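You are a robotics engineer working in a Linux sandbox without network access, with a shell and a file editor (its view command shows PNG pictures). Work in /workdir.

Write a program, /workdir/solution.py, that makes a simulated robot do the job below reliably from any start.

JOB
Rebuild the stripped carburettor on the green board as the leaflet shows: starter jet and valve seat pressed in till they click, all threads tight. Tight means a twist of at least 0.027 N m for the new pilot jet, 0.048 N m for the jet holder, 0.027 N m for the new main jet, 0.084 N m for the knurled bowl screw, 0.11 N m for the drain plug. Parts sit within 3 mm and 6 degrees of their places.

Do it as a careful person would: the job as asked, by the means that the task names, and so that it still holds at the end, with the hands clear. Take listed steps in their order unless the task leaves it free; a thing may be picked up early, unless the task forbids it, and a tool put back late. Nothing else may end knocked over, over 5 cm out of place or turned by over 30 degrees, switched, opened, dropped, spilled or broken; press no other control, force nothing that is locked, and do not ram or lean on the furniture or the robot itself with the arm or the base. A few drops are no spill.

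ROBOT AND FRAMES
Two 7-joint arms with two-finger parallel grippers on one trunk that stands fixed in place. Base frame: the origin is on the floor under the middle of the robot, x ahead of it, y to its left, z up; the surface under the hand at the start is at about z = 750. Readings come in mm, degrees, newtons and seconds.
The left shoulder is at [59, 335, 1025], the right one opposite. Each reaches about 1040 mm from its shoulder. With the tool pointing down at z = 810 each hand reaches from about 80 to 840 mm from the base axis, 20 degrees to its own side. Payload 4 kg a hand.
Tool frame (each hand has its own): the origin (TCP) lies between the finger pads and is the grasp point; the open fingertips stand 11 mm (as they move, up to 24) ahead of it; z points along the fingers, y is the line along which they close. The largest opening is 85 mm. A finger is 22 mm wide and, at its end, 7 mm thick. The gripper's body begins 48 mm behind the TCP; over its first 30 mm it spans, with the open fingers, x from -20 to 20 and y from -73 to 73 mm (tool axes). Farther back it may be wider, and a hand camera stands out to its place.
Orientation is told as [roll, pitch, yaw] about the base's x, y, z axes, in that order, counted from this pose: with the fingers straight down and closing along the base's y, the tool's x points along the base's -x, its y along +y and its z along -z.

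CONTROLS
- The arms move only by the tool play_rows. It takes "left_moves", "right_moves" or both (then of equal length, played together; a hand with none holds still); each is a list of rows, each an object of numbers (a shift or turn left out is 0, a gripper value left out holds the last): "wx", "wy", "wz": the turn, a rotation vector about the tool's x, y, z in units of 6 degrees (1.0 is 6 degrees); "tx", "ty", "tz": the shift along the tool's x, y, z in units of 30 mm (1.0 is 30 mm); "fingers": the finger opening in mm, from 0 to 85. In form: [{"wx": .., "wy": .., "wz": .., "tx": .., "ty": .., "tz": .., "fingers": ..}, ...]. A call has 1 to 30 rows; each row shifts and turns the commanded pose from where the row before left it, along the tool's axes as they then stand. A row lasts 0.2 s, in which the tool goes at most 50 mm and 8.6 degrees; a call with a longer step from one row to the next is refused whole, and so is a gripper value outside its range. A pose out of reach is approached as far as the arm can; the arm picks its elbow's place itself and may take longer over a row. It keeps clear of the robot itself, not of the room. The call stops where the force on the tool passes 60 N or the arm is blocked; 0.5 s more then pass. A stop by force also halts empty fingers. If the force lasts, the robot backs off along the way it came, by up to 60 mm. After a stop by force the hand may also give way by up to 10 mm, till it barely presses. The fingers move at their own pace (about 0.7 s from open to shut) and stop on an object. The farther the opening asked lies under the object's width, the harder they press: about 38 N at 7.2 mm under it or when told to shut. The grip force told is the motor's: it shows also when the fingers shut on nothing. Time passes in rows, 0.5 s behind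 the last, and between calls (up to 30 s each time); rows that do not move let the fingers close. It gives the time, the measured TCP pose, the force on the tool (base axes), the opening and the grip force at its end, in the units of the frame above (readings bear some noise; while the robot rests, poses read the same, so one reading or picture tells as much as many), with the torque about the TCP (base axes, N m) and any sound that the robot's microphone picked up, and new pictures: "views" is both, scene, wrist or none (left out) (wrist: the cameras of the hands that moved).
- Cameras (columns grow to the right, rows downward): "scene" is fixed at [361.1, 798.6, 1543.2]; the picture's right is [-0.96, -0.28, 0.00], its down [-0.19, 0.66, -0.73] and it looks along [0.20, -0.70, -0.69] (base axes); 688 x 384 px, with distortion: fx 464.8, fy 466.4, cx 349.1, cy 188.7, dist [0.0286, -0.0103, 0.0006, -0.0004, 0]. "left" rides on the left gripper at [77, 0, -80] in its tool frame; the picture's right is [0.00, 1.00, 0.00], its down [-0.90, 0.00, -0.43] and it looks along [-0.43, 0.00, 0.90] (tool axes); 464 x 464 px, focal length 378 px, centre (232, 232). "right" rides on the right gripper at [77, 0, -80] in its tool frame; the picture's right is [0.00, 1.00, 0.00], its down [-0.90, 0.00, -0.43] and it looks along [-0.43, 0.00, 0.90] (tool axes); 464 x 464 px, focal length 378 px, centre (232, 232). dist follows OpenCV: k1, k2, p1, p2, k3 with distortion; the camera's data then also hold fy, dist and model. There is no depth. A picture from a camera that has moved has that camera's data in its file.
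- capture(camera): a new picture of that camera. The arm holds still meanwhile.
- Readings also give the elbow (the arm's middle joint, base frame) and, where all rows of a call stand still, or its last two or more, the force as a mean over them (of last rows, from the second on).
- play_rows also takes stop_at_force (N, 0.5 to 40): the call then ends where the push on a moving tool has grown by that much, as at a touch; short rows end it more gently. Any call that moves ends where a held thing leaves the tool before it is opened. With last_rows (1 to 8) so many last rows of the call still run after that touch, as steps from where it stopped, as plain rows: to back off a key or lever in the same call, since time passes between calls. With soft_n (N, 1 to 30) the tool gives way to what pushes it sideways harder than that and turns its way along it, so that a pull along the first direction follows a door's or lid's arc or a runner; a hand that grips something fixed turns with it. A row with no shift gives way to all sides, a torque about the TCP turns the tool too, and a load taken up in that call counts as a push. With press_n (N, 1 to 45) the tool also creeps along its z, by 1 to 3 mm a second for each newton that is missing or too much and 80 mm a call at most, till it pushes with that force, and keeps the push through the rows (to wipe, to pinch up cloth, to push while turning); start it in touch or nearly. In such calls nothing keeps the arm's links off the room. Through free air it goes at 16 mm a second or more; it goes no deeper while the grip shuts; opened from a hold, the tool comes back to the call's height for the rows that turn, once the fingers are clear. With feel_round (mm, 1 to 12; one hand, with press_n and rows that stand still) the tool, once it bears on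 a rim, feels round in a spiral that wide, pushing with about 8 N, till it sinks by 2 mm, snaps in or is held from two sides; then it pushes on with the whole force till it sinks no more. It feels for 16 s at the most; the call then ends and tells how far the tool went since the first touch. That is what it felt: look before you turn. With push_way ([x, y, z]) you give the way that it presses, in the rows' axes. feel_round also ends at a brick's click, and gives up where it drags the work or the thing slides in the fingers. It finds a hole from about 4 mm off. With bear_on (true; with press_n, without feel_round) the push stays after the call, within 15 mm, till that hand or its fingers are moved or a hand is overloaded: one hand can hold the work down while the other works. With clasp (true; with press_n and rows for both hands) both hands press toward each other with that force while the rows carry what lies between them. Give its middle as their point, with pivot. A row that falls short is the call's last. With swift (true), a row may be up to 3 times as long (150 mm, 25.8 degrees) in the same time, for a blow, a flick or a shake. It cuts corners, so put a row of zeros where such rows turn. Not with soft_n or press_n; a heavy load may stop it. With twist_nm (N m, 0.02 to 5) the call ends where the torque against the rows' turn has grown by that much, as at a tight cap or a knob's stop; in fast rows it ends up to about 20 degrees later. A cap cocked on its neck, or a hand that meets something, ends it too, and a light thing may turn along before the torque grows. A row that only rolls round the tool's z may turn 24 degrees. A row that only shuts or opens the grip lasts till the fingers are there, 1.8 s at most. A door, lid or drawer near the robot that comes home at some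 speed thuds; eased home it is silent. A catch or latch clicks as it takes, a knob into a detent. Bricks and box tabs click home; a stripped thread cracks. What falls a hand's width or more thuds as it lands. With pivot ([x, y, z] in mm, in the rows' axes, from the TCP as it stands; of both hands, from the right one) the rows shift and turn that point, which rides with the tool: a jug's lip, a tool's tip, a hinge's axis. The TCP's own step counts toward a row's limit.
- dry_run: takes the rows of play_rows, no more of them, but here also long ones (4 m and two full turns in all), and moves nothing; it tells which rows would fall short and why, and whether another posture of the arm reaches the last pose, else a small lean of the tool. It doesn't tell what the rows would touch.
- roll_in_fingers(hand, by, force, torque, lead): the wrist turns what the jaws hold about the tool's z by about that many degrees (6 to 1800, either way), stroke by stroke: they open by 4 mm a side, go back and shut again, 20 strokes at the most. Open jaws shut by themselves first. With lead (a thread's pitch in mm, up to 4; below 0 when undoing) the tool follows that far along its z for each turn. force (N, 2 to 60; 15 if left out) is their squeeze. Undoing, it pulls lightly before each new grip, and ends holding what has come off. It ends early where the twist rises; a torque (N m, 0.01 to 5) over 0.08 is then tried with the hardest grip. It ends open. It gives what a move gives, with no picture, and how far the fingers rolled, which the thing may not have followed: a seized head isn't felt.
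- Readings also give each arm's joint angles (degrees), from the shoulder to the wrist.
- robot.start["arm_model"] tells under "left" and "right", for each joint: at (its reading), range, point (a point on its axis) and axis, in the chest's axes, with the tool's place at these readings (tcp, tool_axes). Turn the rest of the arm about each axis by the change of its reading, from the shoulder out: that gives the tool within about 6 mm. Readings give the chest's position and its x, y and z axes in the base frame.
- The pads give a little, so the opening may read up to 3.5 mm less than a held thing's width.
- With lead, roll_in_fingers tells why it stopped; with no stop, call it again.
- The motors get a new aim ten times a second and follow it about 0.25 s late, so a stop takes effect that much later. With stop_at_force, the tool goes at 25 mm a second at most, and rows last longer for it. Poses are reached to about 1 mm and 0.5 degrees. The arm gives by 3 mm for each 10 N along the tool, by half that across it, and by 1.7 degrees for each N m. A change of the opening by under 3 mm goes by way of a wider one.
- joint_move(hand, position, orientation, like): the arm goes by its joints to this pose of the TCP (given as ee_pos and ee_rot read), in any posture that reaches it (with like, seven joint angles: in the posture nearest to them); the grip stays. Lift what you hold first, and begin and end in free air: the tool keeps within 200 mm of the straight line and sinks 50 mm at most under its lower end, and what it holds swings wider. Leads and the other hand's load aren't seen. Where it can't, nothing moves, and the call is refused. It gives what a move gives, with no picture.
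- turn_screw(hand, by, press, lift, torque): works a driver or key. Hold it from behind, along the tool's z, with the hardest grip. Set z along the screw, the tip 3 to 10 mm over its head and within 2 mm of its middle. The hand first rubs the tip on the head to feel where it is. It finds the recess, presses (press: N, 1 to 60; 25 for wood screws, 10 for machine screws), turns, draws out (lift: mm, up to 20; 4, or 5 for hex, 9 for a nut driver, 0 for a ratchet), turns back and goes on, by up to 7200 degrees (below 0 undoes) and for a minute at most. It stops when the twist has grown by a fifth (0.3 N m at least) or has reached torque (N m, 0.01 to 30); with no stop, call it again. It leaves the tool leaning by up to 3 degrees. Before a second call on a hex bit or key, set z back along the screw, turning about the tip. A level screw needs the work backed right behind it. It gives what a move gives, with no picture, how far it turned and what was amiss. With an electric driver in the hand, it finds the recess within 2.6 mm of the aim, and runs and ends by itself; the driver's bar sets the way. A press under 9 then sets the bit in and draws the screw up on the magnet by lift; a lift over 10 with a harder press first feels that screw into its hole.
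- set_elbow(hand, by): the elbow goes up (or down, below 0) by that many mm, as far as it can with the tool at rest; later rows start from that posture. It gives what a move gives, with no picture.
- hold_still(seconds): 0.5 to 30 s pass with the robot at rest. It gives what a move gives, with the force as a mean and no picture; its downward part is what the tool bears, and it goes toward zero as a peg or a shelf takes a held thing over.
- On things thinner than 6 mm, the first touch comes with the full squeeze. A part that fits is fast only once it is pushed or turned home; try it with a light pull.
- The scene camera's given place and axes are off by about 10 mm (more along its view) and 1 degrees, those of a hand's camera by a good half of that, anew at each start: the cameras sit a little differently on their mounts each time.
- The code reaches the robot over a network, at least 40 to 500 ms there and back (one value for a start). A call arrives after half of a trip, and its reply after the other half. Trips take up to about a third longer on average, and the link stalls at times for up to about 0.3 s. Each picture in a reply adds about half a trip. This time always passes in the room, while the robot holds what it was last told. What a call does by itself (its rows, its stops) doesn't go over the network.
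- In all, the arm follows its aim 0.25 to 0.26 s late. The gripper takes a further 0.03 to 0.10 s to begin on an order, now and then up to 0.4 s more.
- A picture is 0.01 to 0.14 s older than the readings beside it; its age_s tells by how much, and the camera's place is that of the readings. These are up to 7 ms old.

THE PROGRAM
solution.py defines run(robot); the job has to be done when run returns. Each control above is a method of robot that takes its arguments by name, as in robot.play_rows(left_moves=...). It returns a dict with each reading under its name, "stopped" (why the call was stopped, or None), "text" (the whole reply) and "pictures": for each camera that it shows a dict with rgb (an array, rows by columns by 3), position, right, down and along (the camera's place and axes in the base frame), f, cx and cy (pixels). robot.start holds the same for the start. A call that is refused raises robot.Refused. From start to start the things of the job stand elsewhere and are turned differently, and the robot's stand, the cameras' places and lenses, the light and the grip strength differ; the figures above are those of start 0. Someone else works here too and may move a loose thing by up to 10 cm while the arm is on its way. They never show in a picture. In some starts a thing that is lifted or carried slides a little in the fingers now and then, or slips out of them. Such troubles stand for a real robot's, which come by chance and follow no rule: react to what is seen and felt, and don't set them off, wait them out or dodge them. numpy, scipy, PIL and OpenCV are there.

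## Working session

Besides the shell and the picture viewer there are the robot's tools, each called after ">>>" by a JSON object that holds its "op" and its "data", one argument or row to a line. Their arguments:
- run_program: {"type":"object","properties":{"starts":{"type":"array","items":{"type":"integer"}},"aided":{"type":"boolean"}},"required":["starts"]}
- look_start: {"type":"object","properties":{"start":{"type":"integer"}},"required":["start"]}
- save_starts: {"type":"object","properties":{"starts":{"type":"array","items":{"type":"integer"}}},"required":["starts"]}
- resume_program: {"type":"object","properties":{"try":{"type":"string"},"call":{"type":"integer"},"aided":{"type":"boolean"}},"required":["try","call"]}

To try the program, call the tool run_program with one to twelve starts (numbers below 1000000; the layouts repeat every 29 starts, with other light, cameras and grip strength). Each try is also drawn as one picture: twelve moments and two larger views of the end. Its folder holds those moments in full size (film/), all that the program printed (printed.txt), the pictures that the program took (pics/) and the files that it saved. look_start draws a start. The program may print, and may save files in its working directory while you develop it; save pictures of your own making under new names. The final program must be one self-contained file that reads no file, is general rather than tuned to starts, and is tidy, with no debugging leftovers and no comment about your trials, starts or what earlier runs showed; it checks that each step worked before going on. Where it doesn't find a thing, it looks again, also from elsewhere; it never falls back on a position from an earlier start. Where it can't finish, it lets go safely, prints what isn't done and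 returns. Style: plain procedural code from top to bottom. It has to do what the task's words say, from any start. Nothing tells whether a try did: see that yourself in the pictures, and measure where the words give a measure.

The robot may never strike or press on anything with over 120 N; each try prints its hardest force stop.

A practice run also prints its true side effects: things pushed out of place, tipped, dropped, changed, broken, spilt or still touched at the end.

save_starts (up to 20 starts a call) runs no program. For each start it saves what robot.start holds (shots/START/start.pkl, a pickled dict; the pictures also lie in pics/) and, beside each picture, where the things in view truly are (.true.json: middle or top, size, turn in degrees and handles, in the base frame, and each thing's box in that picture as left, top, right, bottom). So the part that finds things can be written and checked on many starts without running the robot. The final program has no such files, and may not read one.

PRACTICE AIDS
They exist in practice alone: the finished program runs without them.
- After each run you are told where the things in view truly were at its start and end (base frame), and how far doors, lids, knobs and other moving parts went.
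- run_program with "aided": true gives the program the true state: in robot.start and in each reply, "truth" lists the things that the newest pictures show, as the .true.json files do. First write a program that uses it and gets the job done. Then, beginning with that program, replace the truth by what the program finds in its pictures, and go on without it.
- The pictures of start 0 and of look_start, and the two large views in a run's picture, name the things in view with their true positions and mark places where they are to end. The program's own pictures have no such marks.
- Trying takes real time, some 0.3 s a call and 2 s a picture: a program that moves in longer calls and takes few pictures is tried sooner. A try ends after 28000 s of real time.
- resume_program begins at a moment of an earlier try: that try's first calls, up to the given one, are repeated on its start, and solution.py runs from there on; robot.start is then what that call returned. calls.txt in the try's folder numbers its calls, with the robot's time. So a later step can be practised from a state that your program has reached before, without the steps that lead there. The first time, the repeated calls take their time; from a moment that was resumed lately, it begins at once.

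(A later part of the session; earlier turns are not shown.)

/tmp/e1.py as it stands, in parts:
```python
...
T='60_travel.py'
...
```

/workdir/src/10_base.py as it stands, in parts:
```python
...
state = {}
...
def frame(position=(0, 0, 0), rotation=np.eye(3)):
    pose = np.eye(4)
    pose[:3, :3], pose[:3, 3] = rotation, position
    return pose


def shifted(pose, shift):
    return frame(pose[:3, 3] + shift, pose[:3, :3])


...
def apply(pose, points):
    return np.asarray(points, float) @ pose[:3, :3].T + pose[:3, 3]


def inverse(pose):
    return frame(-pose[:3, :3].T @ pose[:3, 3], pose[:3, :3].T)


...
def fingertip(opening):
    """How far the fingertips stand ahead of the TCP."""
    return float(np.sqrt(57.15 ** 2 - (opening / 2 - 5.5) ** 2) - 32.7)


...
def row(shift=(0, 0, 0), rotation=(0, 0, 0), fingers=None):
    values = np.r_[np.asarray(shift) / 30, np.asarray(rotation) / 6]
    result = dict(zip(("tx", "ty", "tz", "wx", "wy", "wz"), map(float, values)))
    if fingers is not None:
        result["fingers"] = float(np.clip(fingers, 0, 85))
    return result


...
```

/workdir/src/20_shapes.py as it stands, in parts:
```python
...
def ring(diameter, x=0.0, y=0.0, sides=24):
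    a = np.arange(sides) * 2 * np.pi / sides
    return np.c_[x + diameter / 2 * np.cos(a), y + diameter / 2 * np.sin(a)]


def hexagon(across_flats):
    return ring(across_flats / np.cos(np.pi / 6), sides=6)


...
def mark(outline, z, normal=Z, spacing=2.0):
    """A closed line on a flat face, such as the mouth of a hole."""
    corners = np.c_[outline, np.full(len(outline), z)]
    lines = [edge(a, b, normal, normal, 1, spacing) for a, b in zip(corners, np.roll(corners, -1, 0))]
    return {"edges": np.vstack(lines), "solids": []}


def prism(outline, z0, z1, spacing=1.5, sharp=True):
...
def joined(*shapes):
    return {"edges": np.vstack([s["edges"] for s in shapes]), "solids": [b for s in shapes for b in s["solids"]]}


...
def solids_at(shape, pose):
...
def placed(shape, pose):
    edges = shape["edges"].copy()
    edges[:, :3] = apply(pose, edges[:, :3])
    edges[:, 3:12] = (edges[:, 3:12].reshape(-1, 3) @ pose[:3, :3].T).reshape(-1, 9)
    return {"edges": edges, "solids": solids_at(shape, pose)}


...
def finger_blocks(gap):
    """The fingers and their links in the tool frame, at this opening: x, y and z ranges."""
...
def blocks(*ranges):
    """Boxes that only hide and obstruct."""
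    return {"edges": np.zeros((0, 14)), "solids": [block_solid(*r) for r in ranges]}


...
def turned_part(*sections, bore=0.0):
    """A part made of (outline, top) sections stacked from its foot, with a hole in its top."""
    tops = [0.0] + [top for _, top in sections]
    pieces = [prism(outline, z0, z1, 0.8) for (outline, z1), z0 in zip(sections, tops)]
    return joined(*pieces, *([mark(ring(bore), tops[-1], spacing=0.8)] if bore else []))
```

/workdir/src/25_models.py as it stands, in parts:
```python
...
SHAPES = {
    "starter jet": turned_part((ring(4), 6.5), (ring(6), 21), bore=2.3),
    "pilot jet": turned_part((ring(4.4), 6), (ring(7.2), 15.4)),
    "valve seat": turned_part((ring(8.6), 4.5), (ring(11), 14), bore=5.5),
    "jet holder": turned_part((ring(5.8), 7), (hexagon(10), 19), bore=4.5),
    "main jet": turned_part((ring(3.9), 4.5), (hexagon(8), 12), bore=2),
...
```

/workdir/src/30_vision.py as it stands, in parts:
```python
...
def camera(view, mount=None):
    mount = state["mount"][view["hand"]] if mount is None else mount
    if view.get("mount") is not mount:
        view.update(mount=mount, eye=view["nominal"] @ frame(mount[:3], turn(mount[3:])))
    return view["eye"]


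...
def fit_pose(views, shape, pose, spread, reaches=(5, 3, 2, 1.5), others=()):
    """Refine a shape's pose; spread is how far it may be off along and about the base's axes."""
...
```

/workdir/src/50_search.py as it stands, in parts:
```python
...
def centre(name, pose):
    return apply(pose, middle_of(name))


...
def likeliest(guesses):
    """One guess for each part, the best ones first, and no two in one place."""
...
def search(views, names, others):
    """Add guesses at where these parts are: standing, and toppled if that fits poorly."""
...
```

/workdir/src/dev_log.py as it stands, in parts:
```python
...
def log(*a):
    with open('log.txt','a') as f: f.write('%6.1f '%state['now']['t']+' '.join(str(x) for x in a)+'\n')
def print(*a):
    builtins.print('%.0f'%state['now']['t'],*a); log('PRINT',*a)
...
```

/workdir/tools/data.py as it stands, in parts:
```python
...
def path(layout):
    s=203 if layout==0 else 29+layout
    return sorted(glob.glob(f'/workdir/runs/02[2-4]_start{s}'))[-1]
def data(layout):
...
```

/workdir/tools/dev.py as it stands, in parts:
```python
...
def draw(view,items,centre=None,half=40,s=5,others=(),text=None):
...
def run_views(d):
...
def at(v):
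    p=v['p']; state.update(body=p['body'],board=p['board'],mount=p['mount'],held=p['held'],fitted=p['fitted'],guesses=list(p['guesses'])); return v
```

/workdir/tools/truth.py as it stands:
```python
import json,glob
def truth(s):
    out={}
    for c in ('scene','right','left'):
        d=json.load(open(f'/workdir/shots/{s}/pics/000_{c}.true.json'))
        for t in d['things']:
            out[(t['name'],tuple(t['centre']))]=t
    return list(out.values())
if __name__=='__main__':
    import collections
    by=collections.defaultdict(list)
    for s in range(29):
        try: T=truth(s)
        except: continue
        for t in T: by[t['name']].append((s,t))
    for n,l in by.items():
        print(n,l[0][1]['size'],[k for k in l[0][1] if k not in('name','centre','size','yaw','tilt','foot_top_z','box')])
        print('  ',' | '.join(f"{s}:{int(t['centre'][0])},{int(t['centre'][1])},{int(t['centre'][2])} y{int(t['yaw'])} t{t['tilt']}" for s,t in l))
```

View /tmp/a.png

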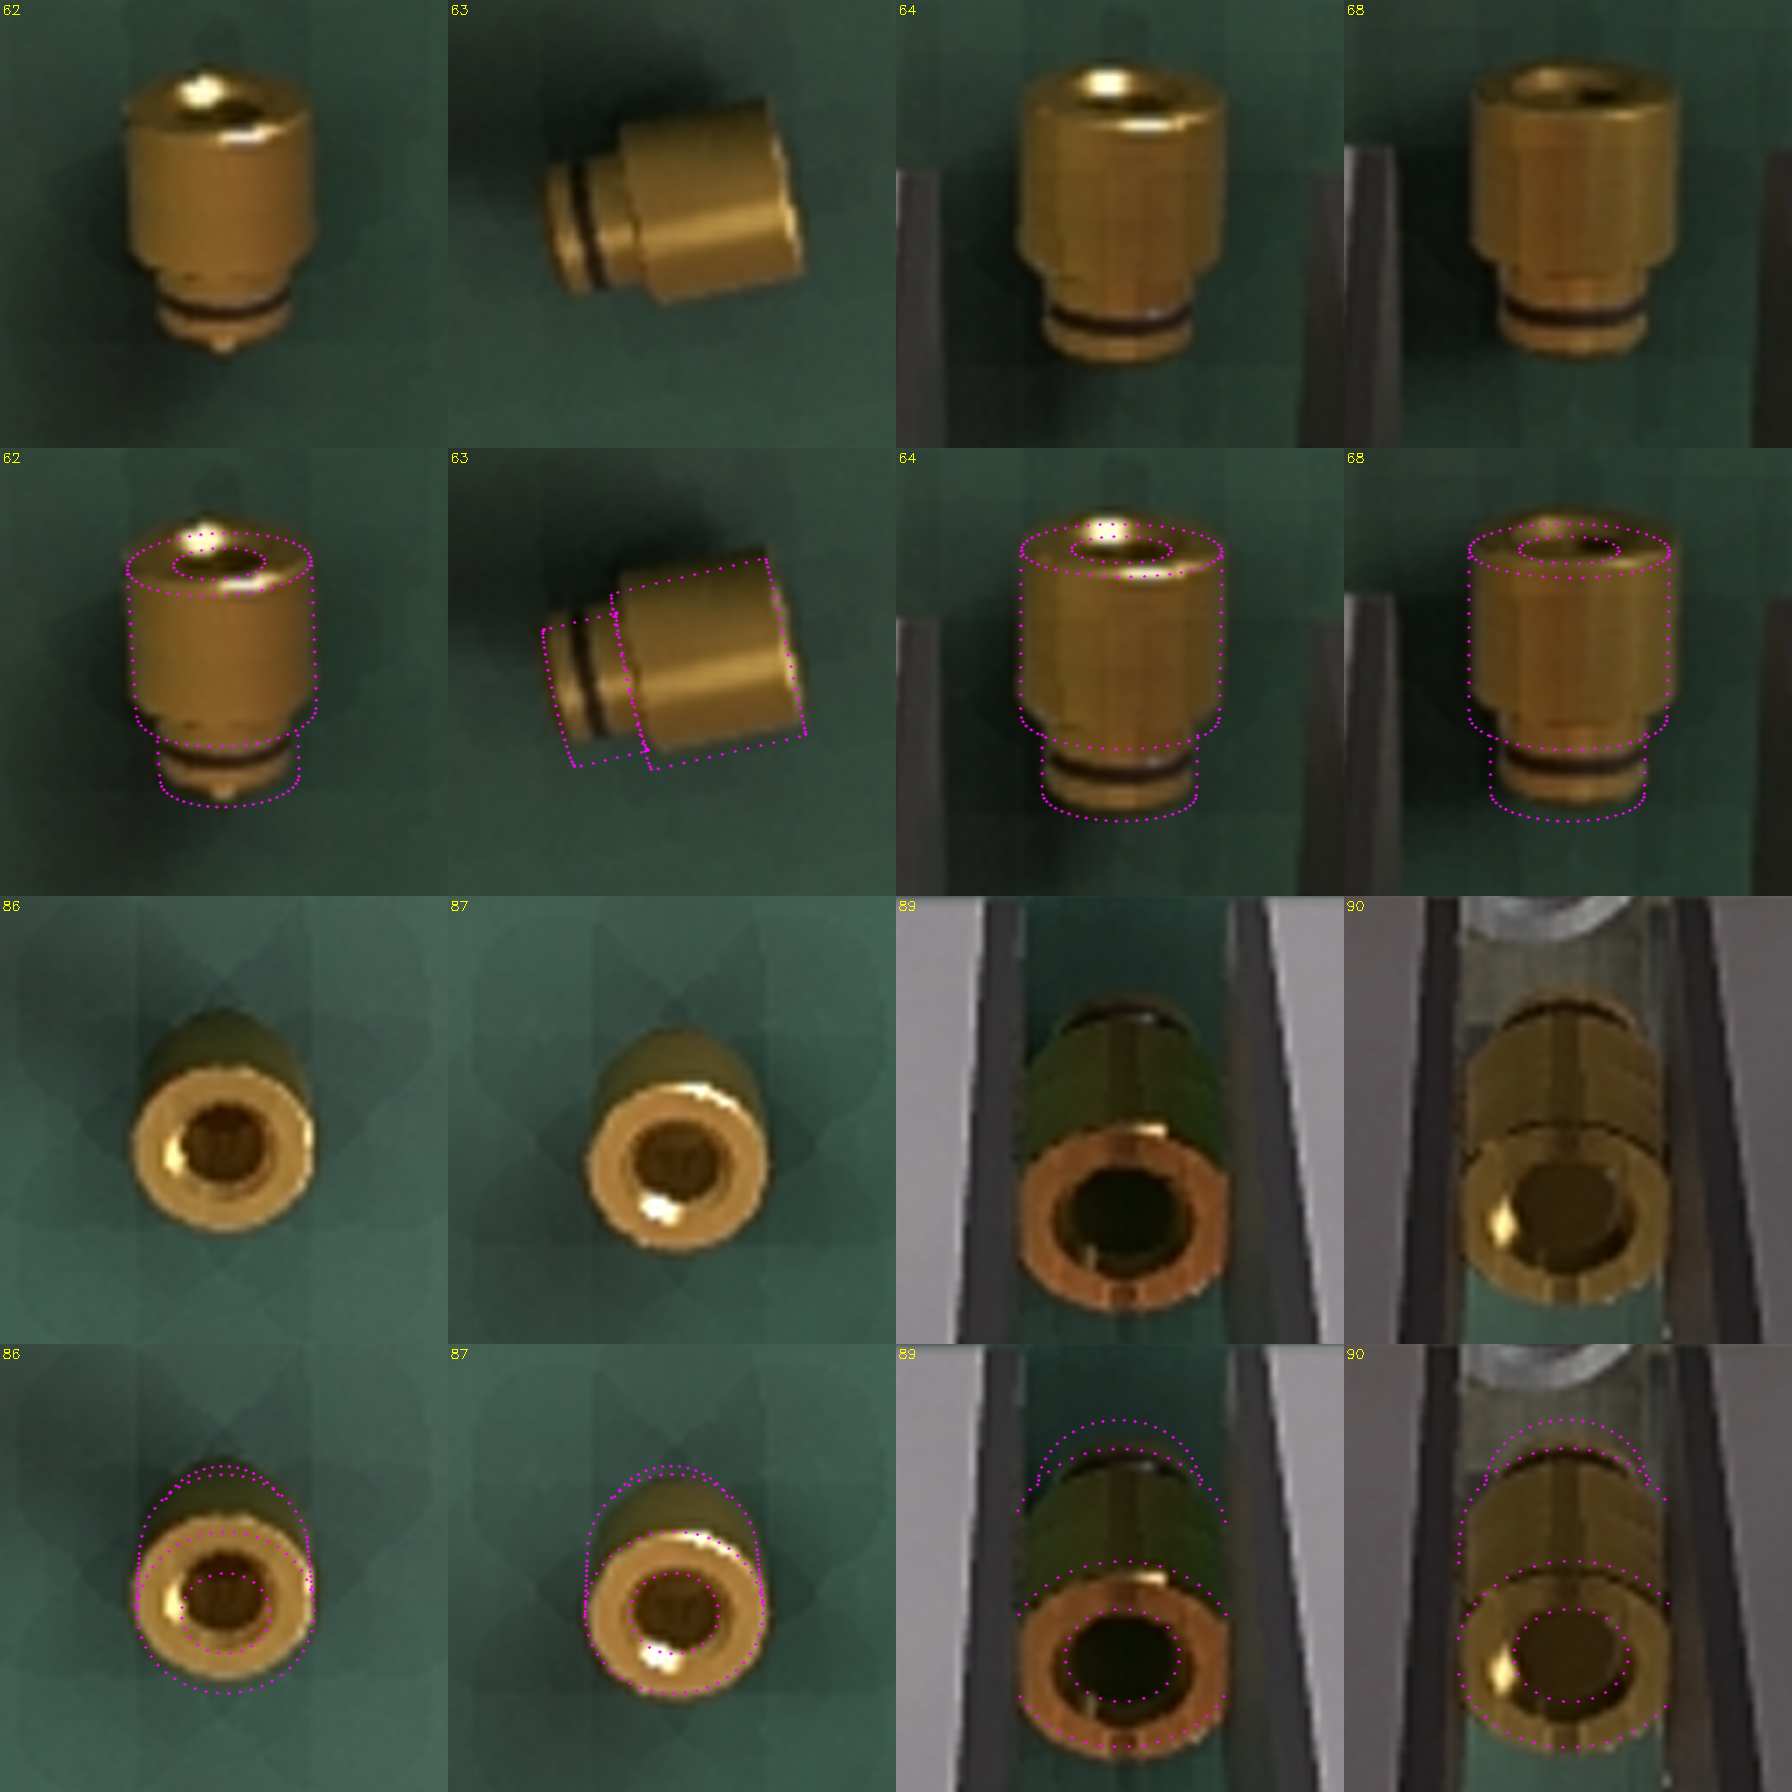

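```bash
cd /workdir; export OMP_NUM_THREADS=1; cat > /tmp/bias.py <<'E'
exec(open('/workdir/tools/dev.py').read())
TN={'float bowl':'washed','pilot jet':'pilot','valve seat':'seat','main jet':'main jet','gasket':'gasket'}
def tr(v,n):
    t=v['p']['truth']; r=[x for x in (t['things'] if isinstance(t,dict) else t or []) if TN.get(n,n) in x['name']]; return r[0] if r else None
def collect(names):
    out={n:[] for n in names}
    for d in sorted(glob.glob('/workdir/runs/02[78]_*')):
        if not os.path.exists(d+'/data.pkl'): continue
        V=run_views(os.path.basename(d)); cnt={}
        for i in range(1,len(V)):
            h=V.P[i]['held']
            if h and h['name'] in names and cnt.get(h['name'],0)<2:
                v=at(V[i]); t=tr(v,h['name'])
                if t and t['tilt']<3 and abs(v['tool'][2,2])>.9:
                    cnt[h['name']]=cnt.get(h['name'],0)+1; camera(v); v.pop('p'); out[h['name']].append((v,dict(state['mount']),h.get('taken',h['grip']),np.array(t['centre'],float)))
    return out
def bias(name,data,shape,label):
    old=SHAPES[name]; SHAPES[name]=shape; R=[]
    for v,mount,taken,c in data:
        state['mount']=mount; G=shifted(taken,v['tool'][:3,:3].T@(c-centre(name,v['tool']@taken)))
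        local=dict(v,nominal=inverse(v['tool'])@v['nominal'],mount=None,gripper=solids_at(blocks(*finger_blocks(v['gap'])),np.eye(4)))
        pivot=frame(apply(inverse(G),(fingertip(v['gap'])-4)*Z))
        P,m=fit_pose([local],placed(shape,inverse(pivot)),G@pivot,[1,.5,.3,.4,2,.5],(4,3,2,1.5)); P=P@inverse(pivot)
        R.append(np.r_[centre(name,G)-centre(name,P),m])
    SHAPES[name]=old; R=np.array(R); print('%-28s n %d true-est mean %s sd %s'%(label,len(R),R.mean(0),R.std(0)))
if __name__=='__main__':
    names=['starter jet','pilot jet','valve seat','jet holder','main jet','float needle','jet baffle','drain plug','copper washer','gasket','twin float','float bowl']
    D=collect(names)
    for n in names: bias(n,D[n],SHAPES[n],n)
    n='valve seat'
    bias(n,D[n],turned_part((ring(8.1),5),(ring(11),14),bore=5.5),'8.1/5')
    bias(n,D[n],turned_part((ring(8.1),5),(ring(11),14),bore=6.8),'8.1/5 bore 6.8')
    bias(n,D[n],turned_part((ring(7.6),5),(ring(11),14),bore=6.8),'7.6/5 bore 6.8')
    bias(n,D[n],joined(prism(ring(8.1),.6,5,.8),prism(ring(11),5,14,.8),mark(ring(6.8),14,spacing=.8),blocks((-2,2,-2,2,0,1))),'chamfer')
    bias(n,D[n],joined(prism(ring(8.1),.6,5,.8),prism(ring(11),5,13.8,.8),mark(ring(6.8),14,spacing=.8),blocks((-2,2,-2,2,0,14))),'chamfer2')
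    bias(n,D[n],joined(prism(ring(8.1),.6,5,.8),prism(ring(11),5,14,.8),blocks((-2,2,-2,2,0,1))),'chamfer no bore')
E
time python3 /tmp/bias.py
```

```text
starter jet                  n 24 true-est mean [ 0.01 -0.1  -0.06  0.63] sd [0.34 0.3  0.05 0.09]
pilot jet                    n 14 true-est mean [ 0.58 -0.09  0.08  0.66] sd [0.32 0.28 0.08 0.09]
valve seat                   n 24 true-est mean [0.28 0.   0.04 0.62] sd [0.53 0.24 0.15 0.06]
jet holder                   n 11 true-est mean [-0.11 -0.   -0.08  0.67] sd [0.42 0.32 0.04 0.07]
main jet                     n 9 true-est mean [ 0.    0.02 -0.05  0.58] sd [0.35 0.31 0.03 0.09]
float needle                 n 6 true-est mean [-0.13  0.03 -0.02  0.58] sd [0.44 0.2  0.03 0.04]
jet baffle                   n 8 true-est mean [ 0.01  0.04 -0.19  0.64] sd [0.4  0.24 0.13 0.04]
drain plug                   n 18 true-est mean [ 0.28  0.01 -0.09  0.67] sd [0.38 0.21 0.05 0.04]
copper washer                n 19 true-est mean [-0.09  0.04 -0.08  0.75] sd [0.29 0.32 0.03 0.08]
gasket                       n 24 true-est mean [ 0.2   0.16 -0.61  0.71] sd [0.44 0.32 0.35 0.06]
twin float                   n 26 true-est mean [ 0.38 -0.17  0.42  0.56] sd [0.34 0.34 0.25 0.05]
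float bowl                   n 25 true-est mean [0.27 0.13 0.   0.55] sd [0.34 0.32 0.46 0.05]
8.1/5                        n 24 true-est mean [0.13 0.02 0.02 0.64] sd [0.52 0.24 0.11 0.06]
8.1/5 bore 6.8               n 24 true-est mean [ 0.28  0.12 -0.09  0.7 ] sd [0.51 0.27 0.08 0.07]
7.6/5 bore 6.8               n 24 true-est mean [ 0.24  0.12 -0.09  0.71] sd [0.5  0.26 0.07 0.07]
chamfer                      n 24 true-est mean [ 0.24  0.12 -0.09  0.71] sd [0.49 0.27 0.07 0.07]
chamfer2                     n 24 true-est mean [ 0.29  0.13 -0.07  0.72] sd [0.5  0.26 0.1  0.07]
chamfer no bore              n 24 true-est mean [ 0.16  0.04 -0.02  0.71] sd [0.47 0.27 0.12 0.07]
real	0m19.720s
user	0m12.812s
sys	0m6.814s
```

```bash
cd /workdir; export OMP_NUM_THREADS=1; sed -i 's/"valve seat": turned_part((ring(8.6), 4.5), (ring(11), 14), bore=5.5)/"valve seat": turned_part((ring(7.8), 5), (ring(11), 14), bore=6.8)/' src/25_models.py; grep -h "inspect.*pilot.*T[89]" runs/028_*/log.txt | cut -c1-200 | head; grep -l "inspect.*pilot.*T[89]" runs/028_*/log.txt;  cat > /tmp/u.py <<'E'
exec(open('/workdir/tools/dev.py').read())
ims=[]
def tr(v,k):
    t=v['p']['truth']; return [x for x in (t['things'] if isinstance(t,dict) else t) if k in x['name']][0]
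import re
for s,name,k in ((332,'pilot jet','pilot'),(328,'main jet','main')):
    L=[l for l in open(glob.glob('/workdir/runs/028_start%d/log.txt'%s)[0]) if re.search('inspect.*%s -> %s.{0,32}T[89]'%(name,name),l)]
    n=int(re.search('#(\d+)',L[0]).group(1))
    V=run_views(s); row=[];row2=[]
    w=at(V[n+1]); P0=likeliest(state['guesses'])[name]['pose']
    for i in (n-1,n,n+1,n+2):
        v=at(V[i]); t=tr(v,k); print(i,t['centre'],t['tilt'],t['yaw'],t.get('size'),centre(name,P0))
        c=np.array(t['centre'],float)
        row.append(draw(v,[],c,half=32,s=7,text=str(i))); row2.append(draw(v,[(SHAPES[name],P0)],c,half=32,s=7,text=str(i)))
    ims+=[np.hstack(row),np.hstack(row2)]
cv2.imwrite('/tmp/a.png',np.vstack(ims))
E
python3 /tmp/u.py
```

```text
 170.6 inspect #29 pilot jet -> pilot jet 0.53 [496.6 256.2 753.2] T91; float needle 0.31 [493.9 255.5 752.2] T98 | true (array([497., 256., 754.]), 90, 89.0)
 227.4 inspect #35 pilot jet -> pilot jet 0.42 [674.2 275.1 753.3] T88 | true (array([674., 274., 754.]), 90, 180.0)
 128.5 inspect #27 pilot jet -> pilot jet 0.37 [586.7 369.9 752.7] T92 | true (array([586., 369., 754.]), 90, -5.0)
 153.0 inspect #31 pilot jet -> pilot jet 0.34 [586.5 369.6 753.6] T92 | true (array([586., 369., 754.]), 90, -5.0)
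runs/028_start328/log.txt
runs/028_start332/log.txt
runs/028_start338/log.txt
34 [674.0, 274.0, 754.0] 90 180.0 [7.0, 7.0, 15.0] [674.22 275.13 753.28]
35 [674.0, 274.0, 754.0] 90 180.0 [7.0, 7.0, 15.0] [674.22 275.13 753.28]
36 [674.0, 274.0, 754.0] 90 180.0 [7.0, 7.0, 15.0] [674.22 275.13 753.28]
37 [675.0, 274.0, 754.0] 90 180.0 [7.0, 7.0, 15.0] [674.22 275.13 753.28]
60 [531.0, 127.0, 766.0] 90 89.0 [9.0, 8.0, 12.0] [531.16 126.9  764.97]
61 [531.0, 127.0, 766.0] 90 89.0 [9.0, 8.0, 12.0] [531.16 126.9  764.97]
62 [531.0, 127.0, 766.0] 90 89.0 [9.0, 8.0, 12.0] [531.16 126.9  764.97]
63 [531.0, 126.0, 766.0] 90 91.0 [9.0, 8.0, 12.0] [531.16 126.9  764.97]/tmp/u.py:8: SyntaxWarning: invalid escape sequence '\d'
  n=int(re.search('#(\d+)',L[0]).group(1))
```

View /tmp/a.png

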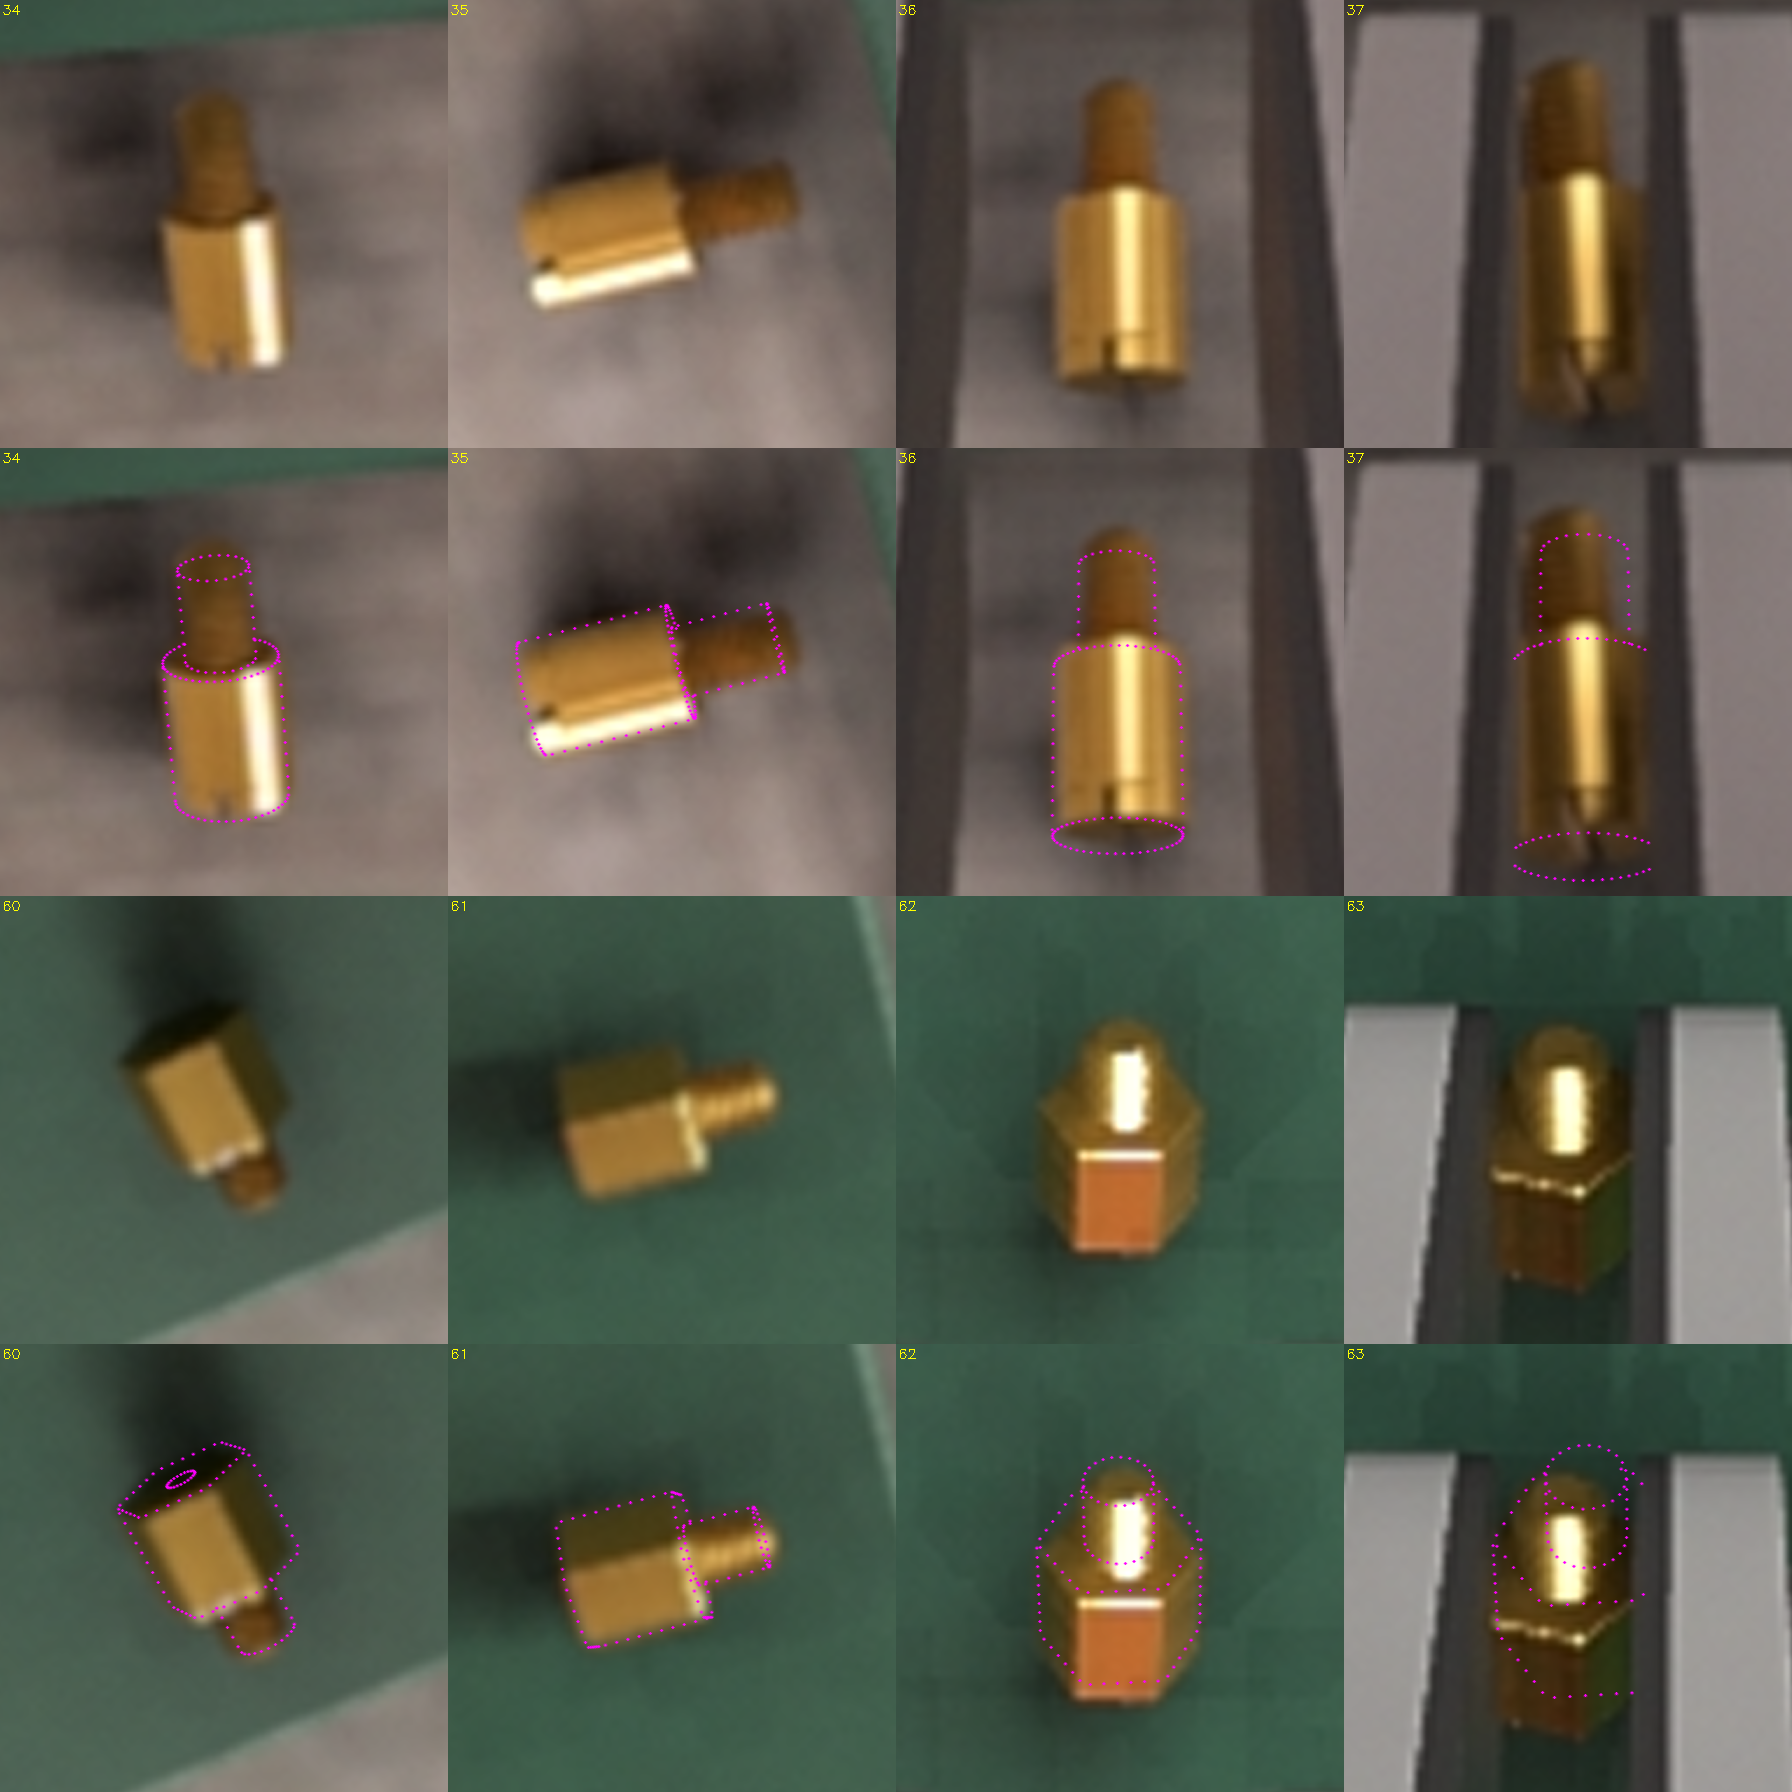

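```bash
cd /workdir; export OMP_NUM_THREADS=1; cat > /tmp/u.py <<'E'
__name__='x'
exec(open('/tmp/bias.py').read())
D=collect(['pilot jet','main jet','drain plug','valve seat','jet holder','starter jet'])
n='pilot jet'
for a,h,b,L in ((4.4,6,7.2,15.4),(4,6.4,7,15.2),(4,6.5,7,15),(4,6,7,15),(3.8,6.5,7,15.4)): bias(n,D[n],turned_part((ring(a),h),(ring(b),L)),str((a,h,b,L)))
n='main jet'
for h in (4.5,5): bias(n,D[n],turned_part((ring(3.9),h),(hexagon(8),12),bore=2),str(h))
n='valve seat'; bias(n,D[n],SHAPES[n],n)
n='drain plug'
for a,b,c,d in((9,6.5,16.5,8),(9.6,6,16.5,8),(9,7,16.5,8.5),(9,6.5,16,8),(9,6,17,7.5)): bias(n,D[n],turned_part((ring(a), b), (ring(c), d), (hexagon(13.7), 18)),str((a,b,c,d)))
E
python3 /tmp/u.py
```

```text
(4.4, 6, 7.2, 15.4)          n 14 true-est mean [ 0.58 -0.09  0.08  0.66] sd [0.32 0.28 0.08 0.09]
(4, 6.4, 7, 15.2)            n 14 true-est mean [ 0.41 -0.09  0.15  0.59] sd [0.24 0.24 0.14 0.08]
(4, 6.5, 7, 15)              n 14 true-est mean [ 0.41 -0.11  0.14  0.56] sd [0.23 0.26 0.15 0.07]
(4, 6, 7, 15)                n 14 true-est mean [ 0.5  -0.12  0.14  0.59] sd [0.28 0.24 0.15 0.08]
(3.8, 6.5, 7, 15.4)          n 14 true-est mean [ 0.36 -0.06  0.14  0.61] sd [0.26 0.27 0.14 0.08]
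4.5                          n 9 true-est mean [ 0.    0.02 -0.05  0.58] sd [0.35 0.31 0.03 0.09]
5                            n 9 true-est mean [-0.15  0.07 -0.05  0.64] sd [0.35 0.29 0.03 0.06]
valve seat                   n 24 true-est mean [ 0.25  0.12 -0.09  0.71] sd [0.5  0.26 0.07 0.07]
(9, 6.5, 16.5, 8)            n 18 true-est mean [ 0.28  0.01 -0.09  0.67] sd [0.38 0.21 0.05 0.04]
(9.6, 6, 16.5, 8)            n 18 true-est mean [ 0.36  0.01 -0.11  0.67] sd [0.38 0.18 0.05 0.05]
(9, 7, 16.5, 8.5)            n 18 true-est mean [ 0.07  0.02 -0.05  0.71] sd [0.39 0.23 0.07 0.05]
(9, 6.5, 16, 8)              n 18 true-est mean [ 0.14  0.05 -0.05  0.67] sd [0.34 0.23 0.06 0.04]
(9, 6, 17, 7.5)              n 18 true-est mean [ 0.42 -0.01 -0.06  0.63] sd [0.4  0.18 0.08 0.04]
```

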